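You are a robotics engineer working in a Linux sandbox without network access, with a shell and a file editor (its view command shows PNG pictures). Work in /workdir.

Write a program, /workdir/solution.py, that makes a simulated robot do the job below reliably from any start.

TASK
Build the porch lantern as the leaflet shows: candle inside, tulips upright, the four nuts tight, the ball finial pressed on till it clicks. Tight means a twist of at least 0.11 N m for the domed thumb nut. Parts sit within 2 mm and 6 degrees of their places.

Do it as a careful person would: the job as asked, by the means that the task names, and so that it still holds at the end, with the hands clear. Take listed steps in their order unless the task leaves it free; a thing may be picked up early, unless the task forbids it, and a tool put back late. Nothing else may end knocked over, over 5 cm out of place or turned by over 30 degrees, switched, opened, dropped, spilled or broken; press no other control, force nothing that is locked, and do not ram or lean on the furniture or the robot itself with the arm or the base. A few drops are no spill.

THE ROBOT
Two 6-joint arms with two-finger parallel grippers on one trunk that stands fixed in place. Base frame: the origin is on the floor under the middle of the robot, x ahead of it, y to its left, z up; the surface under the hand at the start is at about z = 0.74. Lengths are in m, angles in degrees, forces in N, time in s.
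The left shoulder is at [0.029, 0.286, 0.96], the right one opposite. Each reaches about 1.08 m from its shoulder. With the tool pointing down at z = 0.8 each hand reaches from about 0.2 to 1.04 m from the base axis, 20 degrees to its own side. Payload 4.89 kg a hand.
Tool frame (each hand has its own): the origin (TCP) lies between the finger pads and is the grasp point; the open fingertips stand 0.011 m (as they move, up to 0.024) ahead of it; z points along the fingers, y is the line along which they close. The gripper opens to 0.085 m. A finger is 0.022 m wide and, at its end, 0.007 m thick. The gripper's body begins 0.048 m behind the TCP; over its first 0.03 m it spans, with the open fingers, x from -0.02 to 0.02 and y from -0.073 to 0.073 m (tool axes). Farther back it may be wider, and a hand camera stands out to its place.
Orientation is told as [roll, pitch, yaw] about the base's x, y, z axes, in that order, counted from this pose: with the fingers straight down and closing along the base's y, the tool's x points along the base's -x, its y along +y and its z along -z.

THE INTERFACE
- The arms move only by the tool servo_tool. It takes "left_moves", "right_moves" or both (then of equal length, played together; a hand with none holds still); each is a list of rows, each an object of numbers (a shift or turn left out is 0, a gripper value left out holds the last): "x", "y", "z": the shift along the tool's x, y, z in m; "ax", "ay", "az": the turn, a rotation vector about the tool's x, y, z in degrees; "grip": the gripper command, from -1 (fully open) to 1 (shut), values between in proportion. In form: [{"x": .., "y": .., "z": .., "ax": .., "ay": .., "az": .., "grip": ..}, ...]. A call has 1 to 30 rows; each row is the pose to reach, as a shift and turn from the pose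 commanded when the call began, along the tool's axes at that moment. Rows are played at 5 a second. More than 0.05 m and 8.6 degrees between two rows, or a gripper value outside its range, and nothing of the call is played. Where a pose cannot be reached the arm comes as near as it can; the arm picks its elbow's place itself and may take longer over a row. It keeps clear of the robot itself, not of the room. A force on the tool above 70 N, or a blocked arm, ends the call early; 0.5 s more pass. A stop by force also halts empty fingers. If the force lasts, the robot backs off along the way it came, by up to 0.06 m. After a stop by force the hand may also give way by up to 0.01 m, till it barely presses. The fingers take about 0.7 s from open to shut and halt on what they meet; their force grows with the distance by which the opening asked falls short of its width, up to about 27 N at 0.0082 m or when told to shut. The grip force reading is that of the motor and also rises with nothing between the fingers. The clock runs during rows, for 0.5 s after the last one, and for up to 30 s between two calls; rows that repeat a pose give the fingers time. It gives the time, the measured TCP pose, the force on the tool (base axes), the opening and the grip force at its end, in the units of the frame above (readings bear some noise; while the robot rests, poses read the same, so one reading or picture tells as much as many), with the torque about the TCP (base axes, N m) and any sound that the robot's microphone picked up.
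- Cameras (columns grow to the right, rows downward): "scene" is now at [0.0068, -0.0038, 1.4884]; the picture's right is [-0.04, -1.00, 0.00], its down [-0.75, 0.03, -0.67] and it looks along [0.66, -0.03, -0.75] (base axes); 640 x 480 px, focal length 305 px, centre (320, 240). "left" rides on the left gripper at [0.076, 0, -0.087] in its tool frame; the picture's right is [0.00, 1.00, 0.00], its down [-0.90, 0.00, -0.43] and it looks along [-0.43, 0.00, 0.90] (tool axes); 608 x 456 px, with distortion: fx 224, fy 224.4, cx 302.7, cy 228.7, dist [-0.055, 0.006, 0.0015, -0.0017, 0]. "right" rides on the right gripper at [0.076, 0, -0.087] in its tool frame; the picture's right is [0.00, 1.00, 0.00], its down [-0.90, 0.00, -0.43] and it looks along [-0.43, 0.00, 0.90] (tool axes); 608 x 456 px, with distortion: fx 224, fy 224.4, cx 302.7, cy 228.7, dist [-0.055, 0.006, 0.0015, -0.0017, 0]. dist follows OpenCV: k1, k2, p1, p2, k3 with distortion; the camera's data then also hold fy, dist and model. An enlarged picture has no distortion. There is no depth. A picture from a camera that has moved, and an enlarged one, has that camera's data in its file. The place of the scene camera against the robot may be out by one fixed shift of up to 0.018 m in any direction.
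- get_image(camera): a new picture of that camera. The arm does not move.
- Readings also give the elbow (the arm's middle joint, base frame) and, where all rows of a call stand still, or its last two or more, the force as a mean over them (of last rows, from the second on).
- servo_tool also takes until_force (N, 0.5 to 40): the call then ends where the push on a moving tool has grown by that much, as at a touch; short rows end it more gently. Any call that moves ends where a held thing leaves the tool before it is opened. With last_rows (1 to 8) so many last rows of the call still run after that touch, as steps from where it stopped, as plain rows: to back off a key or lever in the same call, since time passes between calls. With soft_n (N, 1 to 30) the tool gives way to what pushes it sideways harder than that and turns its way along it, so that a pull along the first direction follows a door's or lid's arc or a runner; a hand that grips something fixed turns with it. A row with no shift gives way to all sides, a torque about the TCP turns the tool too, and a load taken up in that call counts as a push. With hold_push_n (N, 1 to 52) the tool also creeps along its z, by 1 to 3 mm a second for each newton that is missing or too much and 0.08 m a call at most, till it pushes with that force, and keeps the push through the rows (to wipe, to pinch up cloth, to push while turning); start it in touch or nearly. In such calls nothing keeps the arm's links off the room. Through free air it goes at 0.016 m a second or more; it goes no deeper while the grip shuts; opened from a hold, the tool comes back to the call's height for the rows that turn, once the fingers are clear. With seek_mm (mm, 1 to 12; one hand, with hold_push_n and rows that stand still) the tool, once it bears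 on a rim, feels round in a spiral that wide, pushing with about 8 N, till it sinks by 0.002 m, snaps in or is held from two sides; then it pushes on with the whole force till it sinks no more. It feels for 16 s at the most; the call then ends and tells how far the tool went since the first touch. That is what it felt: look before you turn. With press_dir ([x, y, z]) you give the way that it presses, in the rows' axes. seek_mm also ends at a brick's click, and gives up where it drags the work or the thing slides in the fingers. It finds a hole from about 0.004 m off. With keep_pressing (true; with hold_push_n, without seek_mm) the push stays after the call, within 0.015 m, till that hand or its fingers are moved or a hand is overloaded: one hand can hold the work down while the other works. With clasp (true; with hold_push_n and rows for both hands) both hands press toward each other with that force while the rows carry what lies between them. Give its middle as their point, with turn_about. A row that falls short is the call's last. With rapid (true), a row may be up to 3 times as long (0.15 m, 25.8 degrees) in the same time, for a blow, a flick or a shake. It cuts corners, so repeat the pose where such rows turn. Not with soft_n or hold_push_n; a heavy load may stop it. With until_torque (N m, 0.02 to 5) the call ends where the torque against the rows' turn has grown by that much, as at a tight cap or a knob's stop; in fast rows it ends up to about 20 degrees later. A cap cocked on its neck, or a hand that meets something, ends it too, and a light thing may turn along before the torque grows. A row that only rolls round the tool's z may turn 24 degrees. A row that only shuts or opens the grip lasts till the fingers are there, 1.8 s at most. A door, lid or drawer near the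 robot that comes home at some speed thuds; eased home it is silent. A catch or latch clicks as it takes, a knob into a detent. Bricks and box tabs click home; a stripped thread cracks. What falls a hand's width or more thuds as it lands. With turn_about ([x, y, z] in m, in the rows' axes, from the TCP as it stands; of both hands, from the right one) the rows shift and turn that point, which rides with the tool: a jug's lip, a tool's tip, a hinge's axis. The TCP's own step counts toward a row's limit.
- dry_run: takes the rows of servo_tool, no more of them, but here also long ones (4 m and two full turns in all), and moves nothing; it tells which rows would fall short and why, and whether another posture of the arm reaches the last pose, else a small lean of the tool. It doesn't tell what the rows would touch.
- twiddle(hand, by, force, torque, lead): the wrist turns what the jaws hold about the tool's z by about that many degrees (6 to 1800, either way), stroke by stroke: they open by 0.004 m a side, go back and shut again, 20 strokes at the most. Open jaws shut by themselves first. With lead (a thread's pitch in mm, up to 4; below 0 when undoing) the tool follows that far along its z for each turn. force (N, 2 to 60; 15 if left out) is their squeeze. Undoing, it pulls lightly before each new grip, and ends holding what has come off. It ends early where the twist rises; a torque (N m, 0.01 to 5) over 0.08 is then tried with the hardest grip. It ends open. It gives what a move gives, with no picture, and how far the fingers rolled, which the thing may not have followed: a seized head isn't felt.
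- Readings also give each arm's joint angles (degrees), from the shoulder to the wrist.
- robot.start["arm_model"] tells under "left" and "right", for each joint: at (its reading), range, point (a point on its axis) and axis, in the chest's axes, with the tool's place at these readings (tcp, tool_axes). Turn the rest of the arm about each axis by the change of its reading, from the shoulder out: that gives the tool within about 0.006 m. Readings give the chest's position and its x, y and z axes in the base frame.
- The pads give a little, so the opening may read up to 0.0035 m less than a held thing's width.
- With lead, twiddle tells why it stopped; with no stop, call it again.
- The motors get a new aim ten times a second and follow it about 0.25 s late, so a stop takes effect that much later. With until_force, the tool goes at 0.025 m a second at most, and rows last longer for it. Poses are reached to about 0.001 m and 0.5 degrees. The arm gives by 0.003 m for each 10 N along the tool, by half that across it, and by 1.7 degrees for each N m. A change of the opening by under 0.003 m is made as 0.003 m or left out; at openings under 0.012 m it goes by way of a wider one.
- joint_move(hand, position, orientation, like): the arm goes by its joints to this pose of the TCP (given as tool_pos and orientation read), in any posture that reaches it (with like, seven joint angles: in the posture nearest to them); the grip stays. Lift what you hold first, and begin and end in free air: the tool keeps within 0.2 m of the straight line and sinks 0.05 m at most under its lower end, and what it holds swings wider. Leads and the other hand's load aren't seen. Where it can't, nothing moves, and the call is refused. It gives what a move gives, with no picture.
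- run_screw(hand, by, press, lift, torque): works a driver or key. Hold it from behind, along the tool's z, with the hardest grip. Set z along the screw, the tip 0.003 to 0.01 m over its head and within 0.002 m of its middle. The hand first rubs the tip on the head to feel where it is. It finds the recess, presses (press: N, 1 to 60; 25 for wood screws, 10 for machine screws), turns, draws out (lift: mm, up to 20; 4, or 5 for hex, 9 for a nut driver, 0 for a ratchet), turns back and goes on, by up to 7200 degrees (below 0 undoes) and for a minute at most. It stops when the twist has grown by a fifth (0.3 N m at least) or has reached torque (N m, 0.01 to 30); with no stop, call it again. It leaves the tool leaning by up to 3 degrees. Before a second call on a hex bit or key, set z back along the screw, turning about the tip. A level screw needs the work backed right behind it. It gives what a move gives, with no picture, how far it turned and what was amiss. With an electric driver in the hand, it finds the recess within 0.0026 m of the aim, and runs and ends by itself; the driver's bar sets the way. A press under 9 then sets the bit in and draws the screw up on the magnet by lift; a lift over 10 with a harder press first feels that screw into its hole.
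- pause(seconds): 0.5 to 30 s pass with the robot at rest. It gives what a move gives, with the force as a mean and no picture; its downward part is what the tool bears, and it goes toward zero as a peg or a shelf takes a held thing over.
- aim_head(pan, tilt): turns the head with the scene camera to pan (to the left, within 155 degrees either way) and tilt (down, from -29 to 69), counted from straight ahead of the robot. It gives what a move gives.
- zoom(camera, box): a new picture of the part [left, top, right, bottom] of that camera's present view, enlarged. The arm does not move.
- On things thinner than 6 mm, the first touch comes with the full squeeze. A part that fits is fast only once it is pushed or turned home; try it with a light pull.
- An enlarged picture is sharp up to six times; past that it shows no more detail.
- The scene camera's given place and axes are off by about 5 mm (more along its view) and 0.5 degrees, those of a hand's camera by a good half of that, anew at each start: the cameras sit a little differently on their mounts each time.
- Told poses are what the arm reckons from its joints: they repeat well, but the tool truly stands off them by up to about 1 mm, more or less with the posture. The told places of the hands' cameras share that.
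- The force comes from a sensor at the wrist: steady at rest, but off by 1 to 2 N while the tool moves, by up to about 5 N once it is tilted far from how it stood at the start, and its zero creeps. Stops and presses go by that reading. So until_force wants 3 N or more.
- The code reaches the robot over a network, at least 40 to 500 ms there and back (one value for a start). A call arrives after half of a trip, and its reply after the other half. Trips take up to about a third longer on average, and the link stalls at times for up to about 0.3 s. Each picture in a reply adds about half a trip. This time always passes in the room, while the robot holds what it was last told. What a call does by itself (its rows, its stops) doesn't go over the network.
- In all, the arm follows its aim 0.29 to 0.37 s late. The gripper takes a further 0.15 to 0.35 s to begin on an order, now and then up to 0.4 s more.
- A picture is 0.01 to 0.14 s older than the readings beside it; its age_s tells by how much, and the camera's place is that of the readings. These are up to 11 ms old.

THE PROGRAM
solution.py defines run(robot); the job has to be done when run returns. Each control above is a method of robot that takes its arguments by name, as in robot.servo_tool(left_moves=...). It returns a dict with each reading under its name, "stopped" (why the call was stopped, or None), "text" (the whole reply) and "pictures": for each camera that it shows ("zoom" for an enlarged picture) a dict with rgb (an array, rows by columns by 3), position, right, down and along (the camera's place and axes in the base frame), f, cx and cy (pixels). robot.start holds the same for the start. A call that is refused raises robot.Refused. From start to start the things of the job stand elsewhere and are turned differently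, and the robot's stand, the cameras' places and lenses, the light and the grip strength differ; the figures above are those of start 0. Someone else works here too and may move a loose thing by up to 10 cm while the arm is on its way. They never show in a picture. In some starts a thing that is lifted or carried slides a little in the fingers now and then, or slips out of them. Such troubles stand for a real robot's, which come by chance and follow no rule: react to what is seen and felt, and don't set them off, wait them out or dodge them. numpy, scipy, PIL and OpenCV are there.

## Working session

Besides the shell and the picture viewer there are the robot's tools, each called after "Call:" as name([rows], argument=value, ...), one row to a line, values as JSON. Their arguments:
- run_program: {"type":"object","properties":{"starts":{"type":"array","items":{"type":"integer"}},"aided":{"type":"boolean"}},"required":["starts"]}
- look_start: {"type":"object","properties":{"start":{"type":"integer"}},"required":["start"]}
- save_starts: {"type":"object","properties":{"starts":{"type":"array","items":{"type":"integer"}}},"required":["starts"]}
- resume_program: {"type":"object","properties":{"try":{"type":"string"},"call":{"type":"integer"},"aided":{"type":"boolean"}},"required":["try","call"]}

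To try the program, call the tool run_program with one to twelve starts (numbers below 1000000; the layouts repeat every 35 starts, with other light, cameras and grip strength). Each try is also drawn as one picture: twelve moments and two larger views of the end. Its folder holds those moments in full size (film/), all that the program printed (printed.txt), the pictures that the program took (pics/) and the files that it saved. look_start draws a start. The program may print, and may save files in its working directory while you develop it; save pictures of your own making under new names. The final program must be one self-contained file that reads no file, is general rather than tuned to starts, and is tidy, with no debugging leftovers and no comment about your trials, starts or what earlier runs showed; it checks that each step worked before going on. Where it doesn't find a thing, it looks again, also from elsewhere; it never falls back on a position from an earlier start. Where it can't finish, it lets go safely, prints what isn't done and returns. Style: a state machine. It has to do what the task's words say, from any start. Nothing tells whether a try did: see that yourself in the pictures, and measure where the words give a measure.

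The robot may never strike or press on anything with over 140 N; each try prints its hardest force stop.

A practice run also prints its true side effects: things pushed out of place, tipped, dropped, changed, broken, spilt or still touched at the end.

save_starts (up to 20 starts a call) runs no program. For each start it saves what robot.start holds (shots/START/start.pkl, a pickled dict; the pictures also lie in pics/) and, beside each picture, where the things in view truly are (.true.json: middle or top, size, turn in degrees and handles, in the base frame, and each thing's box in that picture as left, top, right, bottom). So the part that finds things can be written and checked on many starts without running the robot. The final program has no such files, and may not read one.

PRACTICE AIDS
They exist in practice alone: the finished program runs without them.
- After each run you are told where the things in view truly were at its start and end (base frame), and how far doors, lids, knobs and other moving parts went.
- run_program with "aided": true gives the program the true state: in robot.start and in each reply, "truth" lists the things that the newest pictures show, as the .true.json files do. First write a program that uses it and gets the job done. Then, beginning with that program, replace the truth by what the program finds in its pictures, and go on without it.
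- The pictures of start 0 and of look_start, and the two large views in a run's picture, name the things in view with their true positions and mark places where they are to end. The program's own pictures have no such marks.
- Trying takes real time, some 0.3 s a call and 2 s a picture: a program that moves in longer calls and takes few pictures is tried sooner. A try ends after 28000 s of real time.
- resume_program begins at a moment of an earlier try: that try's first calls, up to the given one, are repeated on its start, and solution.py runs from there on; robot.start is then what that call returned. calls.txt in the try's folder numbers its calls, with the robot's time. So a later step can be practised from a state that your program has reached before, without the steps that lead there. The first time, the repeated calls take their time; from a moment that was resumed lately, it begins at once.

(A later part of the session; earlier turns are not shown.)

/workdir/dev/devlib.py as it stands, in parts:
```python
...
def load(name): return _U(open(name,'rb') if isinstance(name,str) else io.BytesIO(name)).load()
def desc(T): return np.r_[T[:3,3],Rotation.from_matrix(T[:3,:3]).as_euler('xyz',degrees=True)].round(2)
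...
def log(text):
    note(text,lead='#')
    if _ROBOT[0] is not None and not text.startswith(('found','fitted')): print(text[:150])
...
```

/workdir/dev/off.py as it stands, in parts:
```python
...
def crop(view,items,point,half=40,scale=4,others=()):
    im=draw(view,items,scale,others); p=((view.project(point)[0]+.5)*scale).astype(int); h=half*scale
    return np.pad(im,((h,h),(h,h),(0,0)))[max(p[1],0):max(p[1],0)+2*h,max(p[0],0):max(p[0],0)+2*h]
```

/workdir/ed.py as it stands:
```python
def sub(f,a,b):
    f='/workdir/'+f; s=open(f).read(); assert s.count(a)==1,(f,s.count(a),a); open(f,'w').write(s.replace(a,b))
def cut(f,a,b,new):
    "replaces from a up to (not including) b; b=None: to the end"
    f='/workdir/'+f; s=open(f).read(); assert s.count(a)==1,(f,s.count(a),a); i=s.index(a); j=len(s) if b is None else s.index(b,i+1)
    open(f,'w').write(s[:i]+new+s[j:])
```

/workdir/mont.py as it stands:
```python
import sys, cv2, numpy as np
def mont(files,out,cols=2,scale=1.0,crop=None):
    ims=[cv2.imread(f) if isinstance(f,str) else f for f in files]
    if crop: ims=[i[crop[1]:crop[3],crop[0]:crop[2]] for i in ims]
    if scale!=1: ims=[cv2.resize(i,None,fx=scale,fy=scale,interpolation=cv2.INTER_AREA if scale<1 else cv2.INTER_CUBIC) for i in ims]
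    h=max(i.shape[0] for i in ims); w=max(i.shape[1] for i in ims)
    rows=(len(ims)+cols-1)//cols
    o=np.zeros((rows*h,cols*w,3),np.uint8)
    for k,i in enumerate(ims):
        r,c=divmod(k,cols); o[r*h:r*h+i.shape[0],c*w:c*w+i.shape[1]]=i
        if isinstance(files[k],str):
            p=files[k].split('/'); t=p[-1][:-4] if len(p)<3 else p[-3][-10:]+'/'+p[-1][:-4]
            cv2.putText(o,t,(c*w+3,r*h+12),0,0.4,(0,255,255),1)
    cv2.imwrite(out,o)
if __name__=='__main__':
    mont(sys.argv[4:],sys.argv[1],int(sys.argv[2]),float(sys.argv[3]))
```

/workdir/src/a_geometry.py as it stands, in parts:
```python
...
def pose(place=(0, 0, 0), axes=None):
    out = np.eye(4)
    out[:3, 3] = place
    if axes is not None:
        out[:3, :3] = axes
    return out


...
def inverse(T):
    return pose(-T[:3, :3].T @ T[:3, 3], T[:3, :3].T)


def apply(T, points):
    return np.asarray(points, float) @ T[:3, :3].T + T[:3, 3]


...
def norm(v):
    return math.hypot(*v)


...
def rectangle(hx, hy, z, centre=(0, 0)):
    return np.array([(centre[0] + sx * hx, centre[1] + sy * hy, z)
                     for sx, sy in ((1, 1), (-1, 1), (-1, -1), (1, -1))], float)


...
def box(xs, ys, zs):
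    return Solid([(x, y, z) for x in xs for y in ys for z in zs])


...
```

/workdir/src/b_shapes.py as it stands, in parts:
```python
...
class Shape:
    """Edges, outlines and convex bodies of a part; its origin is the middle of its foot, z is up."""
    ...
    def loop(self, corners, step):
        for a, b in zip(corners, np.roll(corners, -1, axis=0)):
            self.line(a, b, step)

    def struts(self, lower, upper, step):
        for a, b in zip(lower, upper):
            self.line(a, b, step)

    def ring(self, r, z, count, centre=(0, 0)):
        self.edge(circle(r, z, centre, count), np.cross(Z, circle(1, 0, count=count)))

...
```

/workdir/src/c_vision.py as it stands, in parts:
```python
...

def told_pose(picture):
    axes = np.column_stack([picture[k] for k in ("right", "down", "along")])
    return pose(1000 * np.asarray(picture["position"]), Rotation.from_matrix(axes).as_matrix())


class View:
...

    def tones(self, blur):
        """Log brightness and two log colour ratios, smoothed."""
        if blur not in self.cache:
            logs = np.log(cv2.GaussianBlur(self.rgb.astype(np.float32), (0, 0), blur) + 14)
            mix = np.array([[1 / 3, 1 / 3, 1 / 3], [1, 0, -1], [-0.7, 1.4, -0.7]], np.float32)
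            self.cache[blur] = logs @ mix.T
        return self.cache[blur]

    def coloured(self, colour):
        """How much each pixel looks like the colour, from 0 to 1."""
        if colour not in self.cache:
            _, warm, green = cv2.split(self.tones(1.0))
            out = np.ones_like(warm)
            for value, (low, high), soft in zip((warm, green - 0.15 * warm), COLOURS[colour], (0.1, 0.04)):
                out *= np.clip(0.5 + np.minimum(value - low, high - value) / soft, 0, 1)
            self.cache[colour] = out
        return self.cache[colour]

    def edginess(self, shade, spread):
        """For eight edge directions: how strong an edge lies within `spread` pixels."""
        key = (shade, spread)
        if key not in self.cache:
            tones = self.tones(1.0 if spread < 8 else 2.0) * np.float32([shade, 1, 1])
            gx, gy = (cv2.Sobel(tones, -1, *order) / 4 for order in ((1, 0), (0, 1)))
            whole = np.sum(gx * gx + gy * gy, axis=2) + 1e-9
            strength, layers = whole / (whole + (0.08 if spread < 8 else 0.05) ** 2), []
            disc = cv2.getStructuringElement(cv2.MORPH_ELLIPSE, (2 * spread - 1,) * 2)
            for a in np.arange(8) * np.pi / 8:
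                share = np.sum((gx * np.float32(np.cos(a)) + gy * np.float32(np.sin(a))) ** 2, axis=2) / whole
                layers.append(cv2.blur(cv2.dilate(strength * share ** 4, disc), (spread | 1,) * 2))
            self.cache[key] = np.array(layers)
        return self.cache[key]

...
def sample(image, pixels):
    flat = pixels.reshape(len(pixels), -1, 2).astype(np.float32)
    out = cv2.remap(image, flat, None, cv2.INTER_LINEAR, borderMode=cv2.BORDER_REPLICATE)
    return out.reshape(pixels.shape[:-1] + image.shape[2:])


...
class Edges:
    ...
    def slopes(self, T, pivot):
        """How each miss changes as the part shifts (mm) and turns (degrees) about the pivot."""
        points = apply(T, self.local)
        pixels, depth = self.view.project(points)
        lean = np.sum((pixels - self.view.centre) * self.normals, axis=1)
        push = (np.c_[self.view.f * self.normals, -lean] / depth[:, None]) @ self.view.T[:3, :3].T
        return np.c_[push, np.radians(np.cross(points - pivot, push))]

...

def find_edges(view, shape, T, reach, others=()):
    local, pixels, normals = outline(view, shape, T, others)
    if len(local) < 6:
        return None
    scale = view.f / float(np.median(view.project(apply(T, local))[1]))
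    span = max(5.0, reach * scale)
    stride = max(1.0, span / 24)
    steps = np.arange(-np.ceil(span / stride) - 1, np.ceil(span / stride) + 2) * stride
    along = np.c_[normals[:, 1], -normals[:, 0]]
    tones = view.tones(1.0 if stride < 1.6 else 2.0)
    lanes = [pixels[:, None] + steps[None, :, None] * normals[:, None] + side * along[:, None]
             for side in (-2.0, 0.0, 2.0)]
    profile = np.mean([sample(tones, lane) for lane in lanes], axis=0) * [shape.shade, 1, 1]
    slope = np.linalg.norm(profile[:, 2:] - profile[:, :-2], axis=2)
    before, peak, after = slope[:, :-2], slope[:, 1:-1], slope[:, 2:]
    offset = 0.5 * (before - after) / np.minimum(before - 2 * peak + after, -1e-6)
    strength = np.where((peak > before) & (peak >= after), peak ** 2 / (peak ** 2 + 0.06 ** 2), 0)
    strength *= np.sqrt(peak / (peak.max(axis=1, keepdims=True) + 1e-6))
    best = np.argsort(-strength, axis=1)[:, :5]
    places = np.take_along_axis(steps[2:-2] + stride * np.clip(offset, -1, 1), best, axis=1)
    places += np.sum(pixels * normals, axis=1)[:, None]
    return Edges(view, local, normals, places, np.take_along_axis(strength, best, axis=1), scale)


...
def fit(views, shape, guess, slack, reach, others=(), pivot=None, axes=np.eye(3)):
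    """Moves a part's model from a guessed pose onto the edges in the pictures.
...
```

```bash
cd /workdir && grep -E "grasp post|align post" runs/015_start22/log.txt runs/015_start4/log.txt | head -8; python3 mont.py tmp/m.png 2 1 runs/015_start22/k01[78]*.jpg runs/015_start4/k01[78]*.jpg
```

```text
runs/015_start22/log.txt: [91 t=232 k17] grasp post left
runs/015_start22/log.txt: [98 t=249 k18] align post left
runs/015_start22/log.txt: [103 t=255 k21] align post left
runs/015_start22/log.txt: [109 t=261 k24] align post left
runs/015_start22/log.txt: [118 t=271 k27] align post left
runs/015_start4/log.txt: [93 t=230 k17] grasp post left
runs/015_start4/log.txt: [100 t=247 k18] align post left
runs/015_start4/log.txt: [116 t=279 k24] grasp post left
```

View /workdir/tmp/m.png

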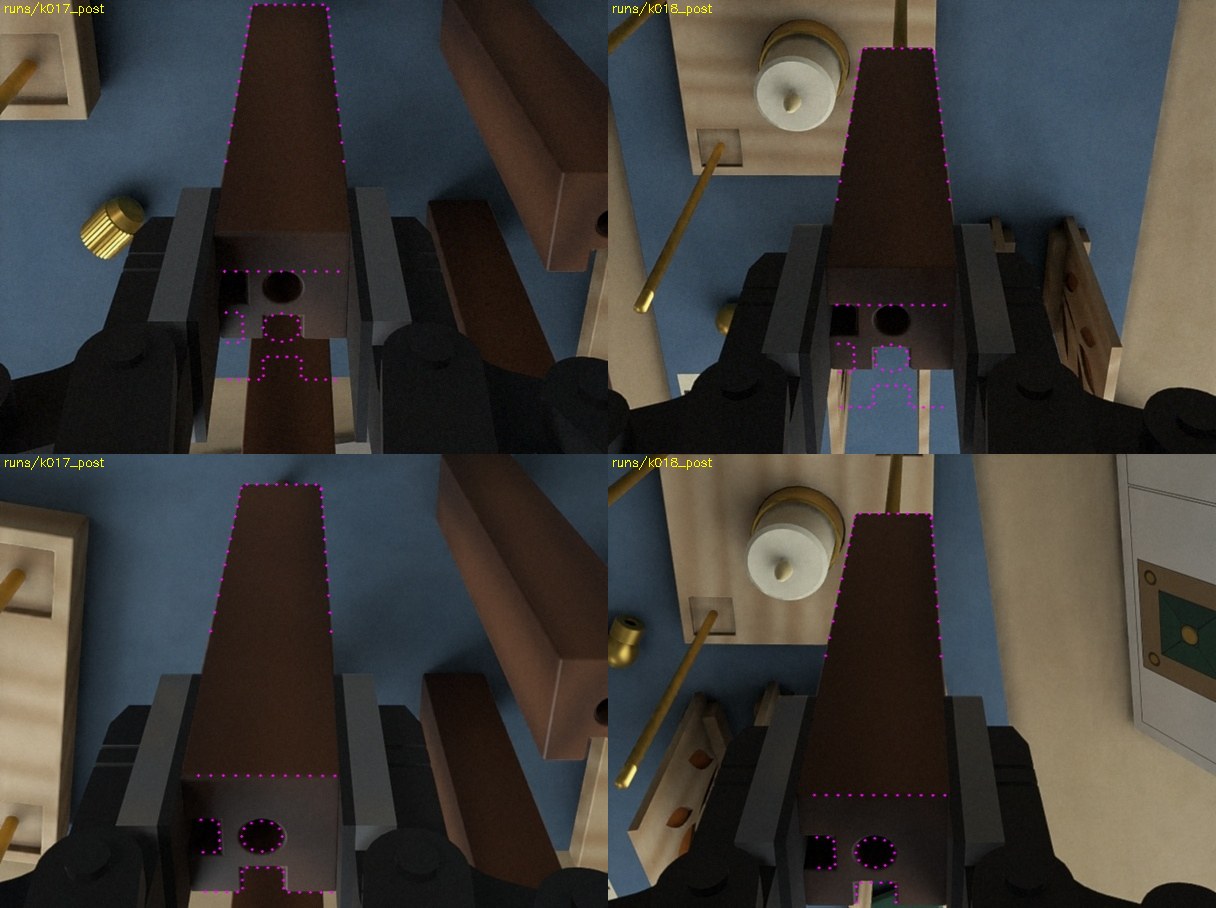

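```bash
cd /workdir && cat dev/dims.py | cut -c1-260
```

```text
from off import *
from scipy.optimize import least_squares
S=pickle.load(open('/workdir/runs/006_start0/shots.pkl','rb'))+[s for s in pickle.load(open('/workdir/runs/005_start0/shots.pkl','rb')) if s['cam']=='left' and s['tag']=='tilt']
C={h:pickle.load(open(f'/workdir/tmp/C0{h}.pkl','rb')) for h in('left','right')}
def views(*tags): return [View(s['pic'],C[s['cam']]) for s in S if s['tag'] in tags]
def refine(V,build,d,T,slack,reach=4):
    keys=list(d); d=dict(d)
    T=fit(V,build(**d),T,slack,reach).T
    for it,w in enumerate((1.5,1.,.7,.5,.4,.3,.25,.25)):
        sh=build(**d); obs=[]
        for v in V:
            e=find_edges(v,sh,T,w*2.5)
            allp=sh.samples(apply(inverse(T),v.eye))[0]
            idx=np.array([np.argmin(np.linalg.norm(allp-p,axis=1)) for p in e.local])
            miss,wt=e.pull(T,max(1,w*e.scale))
            obs.append((v,idx,e.normals,np.sum(v.project(apply(T,e.local))[0]*e.normals,1)+miss,np.sqrt(wt)/e.scale))
        x0=np.array([d[k] for k in keys])
        def res(x):
            s=build(**dict(zip(keys,x[6:]))); TT=nudged(T,x[:6],T[:3,3]); out=[x[:6]/np.array(slack)*.2,(x[6:]-x0)*.05]
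            for v,idx,n,goal,wt in obs:
                P=s.samples(apply(inverse(T),v.eye))[0][idx]
                out.append(wt*(goal-np.sum(v.project(apply(TT,P))[0]*n,1)))
            return np.concatenate(out)
        r=least_squares(res,np.r_[np.zeros(6),x0],max_nfev=3,diff_step=None)
        d=dict(zip(keys,r.x[6:])); T=nudged(T,r.x[:6],T[:3,3])
    f=fit(V,build(**d),T,slack,1)
    print(build.__name__,{k:round(float(v),2) for k,v in d.items()},desc(T),round(f.score,2))
    return [draw(v,[(build(**d),T)]) for v in V[:3]]
def LP(s,c,n):
    for a,b in zip(c,np.roll(c,-1,0)): s.line(a,b,norm(b-a)/n)
def ST(s,l,u,n):
    for a,b in zip(l,u): s.line(a,b,norm(b-a)/n)
def base(h,t,rc,sq,rod,rr,top):
    s=Shape('',"",90); LP(s,rectangle(h,h,0),25); LP(s,rectangle(h,h,t),25); s.ring(rc,t,30); s.solids.append(box((-h,h),(-h,h),(0,t)))
    for c in RODS/50*rod: LP(s,rectangle(sq,sq,t,c),4); s.drum(rr,t,rr,150,14,c); s.ring(1.5,top,8,c)
    return s
def post(h,L,g,d,r):
    s=Shape('','',0)
    sec=np.array([(h, h), (-h, h), (-h, g), (-d, g), (-d, -g), (-h, -g), (-h, -h),(-g, -h), (-g, -d), (g, -d), (g, -h), (h, -h)])
    LP(s,np.c_[sec,np.full(12,L)],4); LP(s,np.c_[sec,np.zeros(12)],4); s.ring(r,L,16); ST(s,rectangle(h,h,0),rectangle(h,h,L),15); s.solids.append(box((-h,h),(-h,h),(0,L))); return s
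def frame(h,i,t,rod,r):
    s=Shape('','',0)
    for z in(0,t):
        for k in(h,i): LP(s,rectangle(k,k,z),20)
    for c in RODS/50*rod: s.ring(r,t,12,c)
    for side in((i,h),(-h,-i)): s.solids+=[box(side,(-h,h),(0,t)),box((-h,h),side,(0,t))]
    return s
def nut(r,k,r1,r2,H):
    s=Shape('','',0,.25); s.ring(r,0,32); s.ring(r,k,32); s.ring(r2,H,32); s.drum(r,0,r,k,12); s.drum(r1,k,r2,H,6); return s
def candle(r,k,r2,H):
    s=Shape('','',0); s.ring(r,0,40); s.ring(r,k,40); s.ring(r2,H,40); s.drum(r,0,r,k,12); s.drum(r,k,r2,H,0); return s
def panel(w,t,H):
    s=Shape('','',0); LP(s,rectangle(w,t,H),12); LP(s,rectangle(w,t,0),12); ST(s,rectangle(w,t,0),rectangle(w,t,H),15); s.solids.append(box((-w,w),(-t,t),(0,H))); return s
def roof(h,z0,z1,k,z2,r,z3,rp,z4,sp):
    s=Shape('','',0); LP(s,rectangle(h,h,z0),20); LP(s,rectangle(h,h,z1),20); ST(s,rectangle(h,h,z1),rectangle(k,k,z2),10); LP(s,rectangle(k,k,z2),6)
    s.ring(r,z3,30); s.ring(r,z2,30); s.drum(r,z2,r,z3,8); s.drum(rp,z3,rp,z4-1,6); s.ring(1.8,z4,10); LP(s,rectangle(sp,sp,0),12)
    s.solids.append(Solid(np.r_[rectangle(h,h,z0),rectangle(h,h,z1),rectangle(k,k,z2)])); s.solids.append(box((-sp,sp),(-sp,sp),(0,z0))); return s
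def holder(r,ri,H,r0):
    s=Shape('','',0,.5); s.ring(r,H,48); s.ring(ri,H,48); s.ring(r0,0,48); s.drum(r,2,r,H,8); s.drum(r0,0,r,2,0); return s
def finial(r,k,R,zc):
    s=Shape('','',0,.25); s.ring(r,0,32); s.ring(r,k,32); s.drum(r,0,r,k,8); s.ball(R,zc); return s
lv=(5,5,8,.1,.1,3); ims=[]
ims+=refine(views('base','tilt'),base,dict(h=67,t=21,rc=22.8,sq=11.7,rod=50,rr=2.5,top=158),level(616,-6,750,87),lv)
ims+=refine(views('post'),post,dict(h=11,L=120,g=3.1,d=6,r=3.2),level(646,190,750,180),lv)
ims+=refine(views('frame'),frame,dict(h=67,i=32,t=10,rod=50,r=3.3),level(721,305,762,0),lv)
ims+=refine(views('nut'),nut,dict(r=7.9,k=16,r1=7.4,r2=5.4,H=21),level(579,288,757.5,151)@pose((0,0,0),turn(Y,90))@pose((0,0,-10.5)),(5,5,5,5,5,10))
mont(ims,'/workdir/tmp/a.png',3,.85); ims=[]
ims+=refine(views('candle'),candle,dict(r=19,k=42,r2=17,H=45),level(509,48,750),lv)
ims+=refine(views('panel'),panel,dict(w=43.5,t=2.5,H=116),level(619,-150,749,90),(5,5,5,2,2,3))
ims+=refine(views('roof'),roof,dict(h=39,z0=8,z1=12,k=10,z2=38,r=8,z3=52,rp=2.4,z4=63,sp=31),level(633,-362,749,102),lv)
ims+=refine(views('holder'),holder,dict(r=22,ri=20,H=18,r0=21.5),level(537,-294,749),lv)[:1]
V=views('finial'); 
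v=V[2]; a=v.on_plane([[330,130],[285,270]],757); print(a); ax=unit(a[1]-a[0]+[0,0,1.5])
ims+=refine(V,finial,dict(r=7,k=9,R=9,zc=16),pose(a[1]-16*ax,swing(Z,ax)),(5,5,5,10,10,10))[:2]
mont(ims,'/workdir/tmp/b.png',3,.85)
ims=[]
for s,(ax,rng) in zip([s for s in S if s['tag']=='hand'],(('x',0),('y',0),('y',0))):
    v=View(s['pic'],C['right']); g=np.mgrid[-280:40:.5,-130:130:.5]
    P=np.stack([450-g[1],200+0*g[0],1019.5-g[0]],-1)
    im=sample(v.rgb,v.project(P)[0])[:,:,::-1].astype(float); im=np.clip(im*2.2,0,255).astype(np.uint8).copy()
    for z in range(-280,40,20): cv2.line(im,(0,(z+280)*2),(520,(z+280)*2),(0,200,255),1); cv2.putText(im,str(z),(0,(z+280)*2-2),0,.35,(0,0,255))
    for z in range(-120,130,20): cv2.line(im,((z+130)*2,0),((z+130)*2,640),(0,200,255),1); cv2.putText(im,str(z),((z+130)*2+1,635),0,.3,(0,0,255))
    ims.append(im)
mont(ims,'/workdir/tmp/c.png',3)
```

```bash
cd /workdir && sed -i 's/View(s\[.pic.\],C\[s\[.cam.\]\])/View(s["pic"],None,C[s["cam"]])/; /^for s,(ax,rng)/,$d' dev/dims.py && cd dev && echo OLD && python3 dims.py | cut -c1-220; cd ..; python3 - <<'P'
from ed import *
f='src/c_vision.py'
cut(f,'''    tones = view.tones(1.0 if stride < 1.6 else 2.0)
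    lanes''','''    places += np.sum(pixels * normals''','''    smooth = view.smoothed(1.0 if stride < 1.6 else 2.0)
    lanes = [pixels[:, None] + steps[None, :, None] * normals[:, None] + side * along[:, None]
             for side in (-2.0, 0.0, 2.0)]
    profile = np.mean([sample(smooth, lane) for lane in lanes], axis=0)
    tones = toned(profile) * [shape.shade, 1, 1]
    slope = np.linalg.norm(tones[:, 2:] - tones[:, :-2], axis=2)
    before, peak, after = slope[:, :-2], slope[:, 1:-1], slope[:, 2:]
    strength = np.where((peak > before) & (peak >= after), peak ** 2 / (peak ** 2 + 0.06 ** 2), 0)
    strength *= np.sqrt(peak / (peak.max(axis=1, keepdims=True) + 1e-6))
    best = np.argsort(-strength, axis=1)[:, :5]
    places = steps[1] + stride * steepest(profile[:, 2:] - profile[:, :-2], best + 1)
''')
sub(f,'''def find_edges(''','''def steepest(slopes, near):
    """Where the plain colours change fastest near the given steps; on a log scale, edges seem to lie too far in the dark."""
    rows, last = np.arange(len(near))[:, None, None], slopes.shape[1] - 1
    window = slopes[rows, np.clip(near[..., None] + np.arange(-2, 3), 0, last)]
    window = np.sum(window * window[:, :, 2:3], axis=3)
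    top = 1 + np.argmax(window[..., 1:4], axis=2)
    before, peak, after = (np.take_along_axis(window, top[..., None] + k, axis=2)[..., 0] for k in (-1, 0, 1))
    return near + top - 2 + np.clip(0.5 * (before - after) / np.minimum(before - 2 * peak + after, -1e-6), -0.6, 0.6)


def find_edges(''')
cut(f,'''    def tones(self, blur):''','''    def coloured(''','''    def smoothed(self, blur):
        if blur not in self.cache:
            self.cache[blur] = cv2.GaussianBlur(self.rgb.astype(np.float32), (0, 0), blur)
        return self.cache[blur]

''')
sub(f,"cv2.split(self.tones(1.0))","cv2.split(toned(self.smoothed(1.0)))")
sub(f,"tones = self.tones(1.0 if spread < 8 else 2.0) *","tones = toned(self.smoothed(1.0 if spread < 8 else 2.0)) *")
sub(f,'''def told_pose(''','''def toned(rgb):
    """Log brightness and two log colour ratios."""
    return np.log(rgb + 14) @ np.float32([[1 / 3, 1 / 3, 1 / 3], [1, 0, -1], [-0.7, 1.4, -0.7]]).T


def told_pose(''')
P
cd dev; echo NEW;  python3 dims.py | cut -c1-220
```

```text
OLD
NEWTraceback (most recent call last):
  File "/workdir/dev/dims.py", line 63, in <module>
    ims+=refine(views('base','tilt'),base,dict(h=67,t=21,rc=22.8,sq=11.7,rod=50,rr=2.5,top=158),level(616,-6,750,87),lv)
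         ~~~~~~^^^^^^^^^^^^^^^^^^^^^^^^^^^^^^^^^^^^^^^^^^^^^^^^^^^^^^^^^^^^^^^^^^^^^^^^^^^^^^^^^^^^^^^^^^^^^^^^^^^^^^^^^
  File "/workdir/dev/dims.py", line 8, in refine
    T=fit(V,build(**d),T,slack,reach).T
      ~~~^^^^^^^^^^^^^^^^^^^^^^^^^^^^
  File "/workdir/src/c_vision.py", line 234, in fit
    return Fit(T, float(support.mean()), len(support), colour_share(views, shape, T, others))
                                                       ~~~~~~~~~~~~^^^^^^^^^^^^^^^^^^^^^^^^^
  File "/workdir/src/c_vision.py", line 198, in colour_share
    shares.append(sample(view.coloured(shape.colour), pixels[seen][:, None])[:, 0])
                         ~~~~~~~~~~~~~^^^^^^^^^^^^^^
  File "/workdir/src/c_vision.py", line 60, in coloured
    for value, (low, high), soft in zip((warm, green - 0.15 * warm), COLOURS[colour], (0.1, 0.04)):
                                                                     ~~~~~~~^^^^^^^^
KeyError: ''
Traceback (most recent call last):
  File "/workdir/dev/dims.py", line 63, in <module>
    ims+=refine(views('base','tilt'),base,dict(h=67,t=21,rc=22.8,sq=11.7,rod=50,rr=2.5,top=158),level(616,-6,750,87),lv)
         ~~~~~~^^^^^^^^^^^^^^^^^^^^^^^^^^^^^^^^^^^^^^^^^^^^^^^^^^^^^^^^^^^^^^^^^^^^^^^^^^^^^^^^^^^^^^^^^^^^^^^^^^^^^^^^^
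  File "/workdir/dev/dims.py", line 8, in refine
    T=fit(V,build(**d),T,slack,reach).T
      ~~~^^^^^^^^^^^^^^^^^^^^^^^^^^^^
  File "/workdir/src/c_vision.py", line 246, in fit
    return Fit(T, float(support.mean()), len(support), colour_share(views, shape, T, others))
                                                       ~~~~~~~~~~~~^^^^^^^^^^^^^^^^^^^^^^^^^
  File "/workdir/src/c_vision.py", line 210, in colour_share
    shares.append(sample(view.coloured(shape.colour), pixels[seen][:, None])[:, 0])
                         ~~~~~~~~~~~~~^^^^^^^^^^^^^^
  File "/workdir/src/c_vision.py", line 62, in coloured
    for value, (low, high), soft in zip((warm, green - 0.15 * warm), COLOURS[colour], (0.1, 0.04)):
                                                                     ~~~~~~~^^^^^^^^
KeyError: ''
```

```bash
cd /workdir/dev && sed -i 's/^from scipy.optimize import least_squares/from scipy.optimize import least_squares\nimport off; off.colour_share=lambda *a:1./' dims.py && python3 dims.py | cut -c1-220
```

```text
base {'h': 66.83, 't': 18.32, 'rc': 22.94, 'sq': 11.64, 'rod': 49.95, 'rr': 2.39, 'top': 155.53} [616.22  -6.07 752.99  -0.2    0.01  87.2 ] 0.85
post {'h': 10.77, 'L': 119.33, 'g': 3.1, 'd': 5.81, 'r': 3.0} [645.91 190.07 750.64  -0.05   0.03 179.56] 0.89
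frame {'h': 66.82, 'i': 32.1, 't': 9.61, 'rod': 50.02, 'r': 3.19} [721.   304.65 762.39   0.11  -0.06   0.04] 0.89
nut {'r': 8.12, 'k': 14.4, 'r1': 7.34, 'r2': 5.91, 'H': 18.87} [587.9  282.87 757.63 -76.55  88.95  74.33] 0.81
candle {'r': 19.0, 'k': 41.71, 'r2': 17.01, 'H': 43.81} [508.57  48.03 751.69   0.08   0.06   3.32] 0.77
panel {'w': 43.49, 't': 2.6, 'H': 115.59} [ 618.94 -149.93  749.22   -0.02   -0.08   89.91] 0.76
roof {'h': 38.84, 'z0': 7.69, 'z1': 12.04, 'k': 10.85, 'z2': 38.95, 'r': 8.95, 'z3': 53.02, 'rp': 2.91, 'z4': 61.84, 'sp': 31.18} [ 632.43 -362.14  750.04    0.09   -0.14  102.  ] 0.67
holder {'r': 21.73, 'ri': 20.43, 'H': 16.6, 'r0': 22.16} [ 536.41 -294.09  750.31    0.4     0.1    -0.1 ] 0.7
[[ 538.35 -169.6   757.  ]
 [ 557.65 -165.27  757.  ]]
finial {'r': 8.35, 'k': 9.64, 'R': 10.49, 'zc': 18.41} [ 540.4  -172.91  756.84  -57.97   73.63  -44.34] 0.83
```

```bash
cd /workdir/dev && cat > t9.py <<'P'
from off import *
def post(h,c):
    s=Shape('post','walnut',360); g,d=3.0,6.0; k=h-c
    sec=np.array([(k, k), (-k, k), (-k, g), (-d, g), (-d, -g), (-k, -g), (-k, -k),(-g, -k), (-g, -d), (g, -d), (g, -k), (k, -k)])
    s.loop(np.c_[sec,np.full(12,120)],1.7); s.loop(np.c_[sec,np.full(12,.4)],2.7); s.ring(3.0,120,12); s.struts(rectangle(h,h,0),rectangle(h,h,120),7); s.solids.append(box((-h,h),(-h,h),(.4,120))); return s
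ims=[]
for run,k,dz in(('015_start4',17,0),('015_start4',18,0),('015_start4',24,0),('015_start4',25,0),('015_start22',17,9),('015_start22',18,9)):
    v,items,others=load(f'/workdir/runs/{run}/k{k:03d}.pkl'); T=items[0][1]
    T=v.tool@pose((0,0,116.25+dz),(inverse(v.tool)@T)[:3,:3].round())
    for h,c in((10.85,0),(10.6,0),(11,.3)):
        f=fit([v],post(h,c),T,(4,2,4,1,3,1),3,others,np.array([0,0,116.]),v.tool[:3,:3]); print(run,k,h,desc(inverse(v.tool)@f.T@pose((0,0,116.25))),round(f.score,2))
    if k==17:
        for p in((0,0,120),(0,0,0)): ims.append(crop(v,[(post(11,.3),f.T)],apply(f.T,p),100,3))
mont(ims,'/workdir/tmp/m.png',2)
P
python3 t9.py
```

```text
015_start4 17 10.85 [  -1.53   -0.54    1.43 -179.49    0.15   90.22] 0.87
015_start4 17 10.6 [  -0.24   -0.45    0.08 -179.75    0.12   90.21] 0.85
015_start4 17 11 [ -1.52  -0.53   1.4  179.94   0.11  90.17] 0.86
015_start4 18 10.85 [  -1.68   -0.49    1.54 -179.47    0.07   90.  ] 0.88
015_start4 18 10.6 [  -0.55   -0.43    0.35 -179.67    0.05   90.05] 0.87
015_start4 18 11 [ -1.91  -0.5    1.77 179.91   0.03  89.9 ] 0.87
015_start4 24 10.85 [ -2.07  -0.93   1.94 179.44  -0.75 -89.88] 0.87
015_start4 24 10.6 [ -0.58  -0.86   0.41 179.77  -0.74 -89.82] 0.86
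015_start4 24 11 [ -1.96  -0.93   1.81 179.85  -0.73 -89.86] 0.88
015_start4 25 10.85 [ -0.87  -0.97   0.48 179.87  -0.79 -89.78] 0.88
015_start4 25 10.6 [   0.47   -0.9    -0.9  -179.87   -0.78  -89.76] 0.87
015_start4 25 11 [  -1.02   -0.98    0.62 -179.48   -0.74  -89.82] 0.87
015_start22 17 10.85 [ -0.84  -0.02  12.9  179.92   0.02  90.41] 0.87
015_start22 17 10.6 [  0.84   0.02  10.76 179.57   0.01  90.48] 0.86
015_start22 17 11 [ -0.87  -0.02  12.92 179.34   0.01  90.37] 0.86
015_start22 18 10.85 [  -1.61   -0.01   13.87 -179.83   -0.02   89.93] 0.88
015_start22 18 10.6 [  0.04   0.02  11.78 179.82  -0.03  89.98] 0.87
015_start22 18 11 [ -1.74  -0.01  14.02 179.78  -0.05  89.95] 0.89
```

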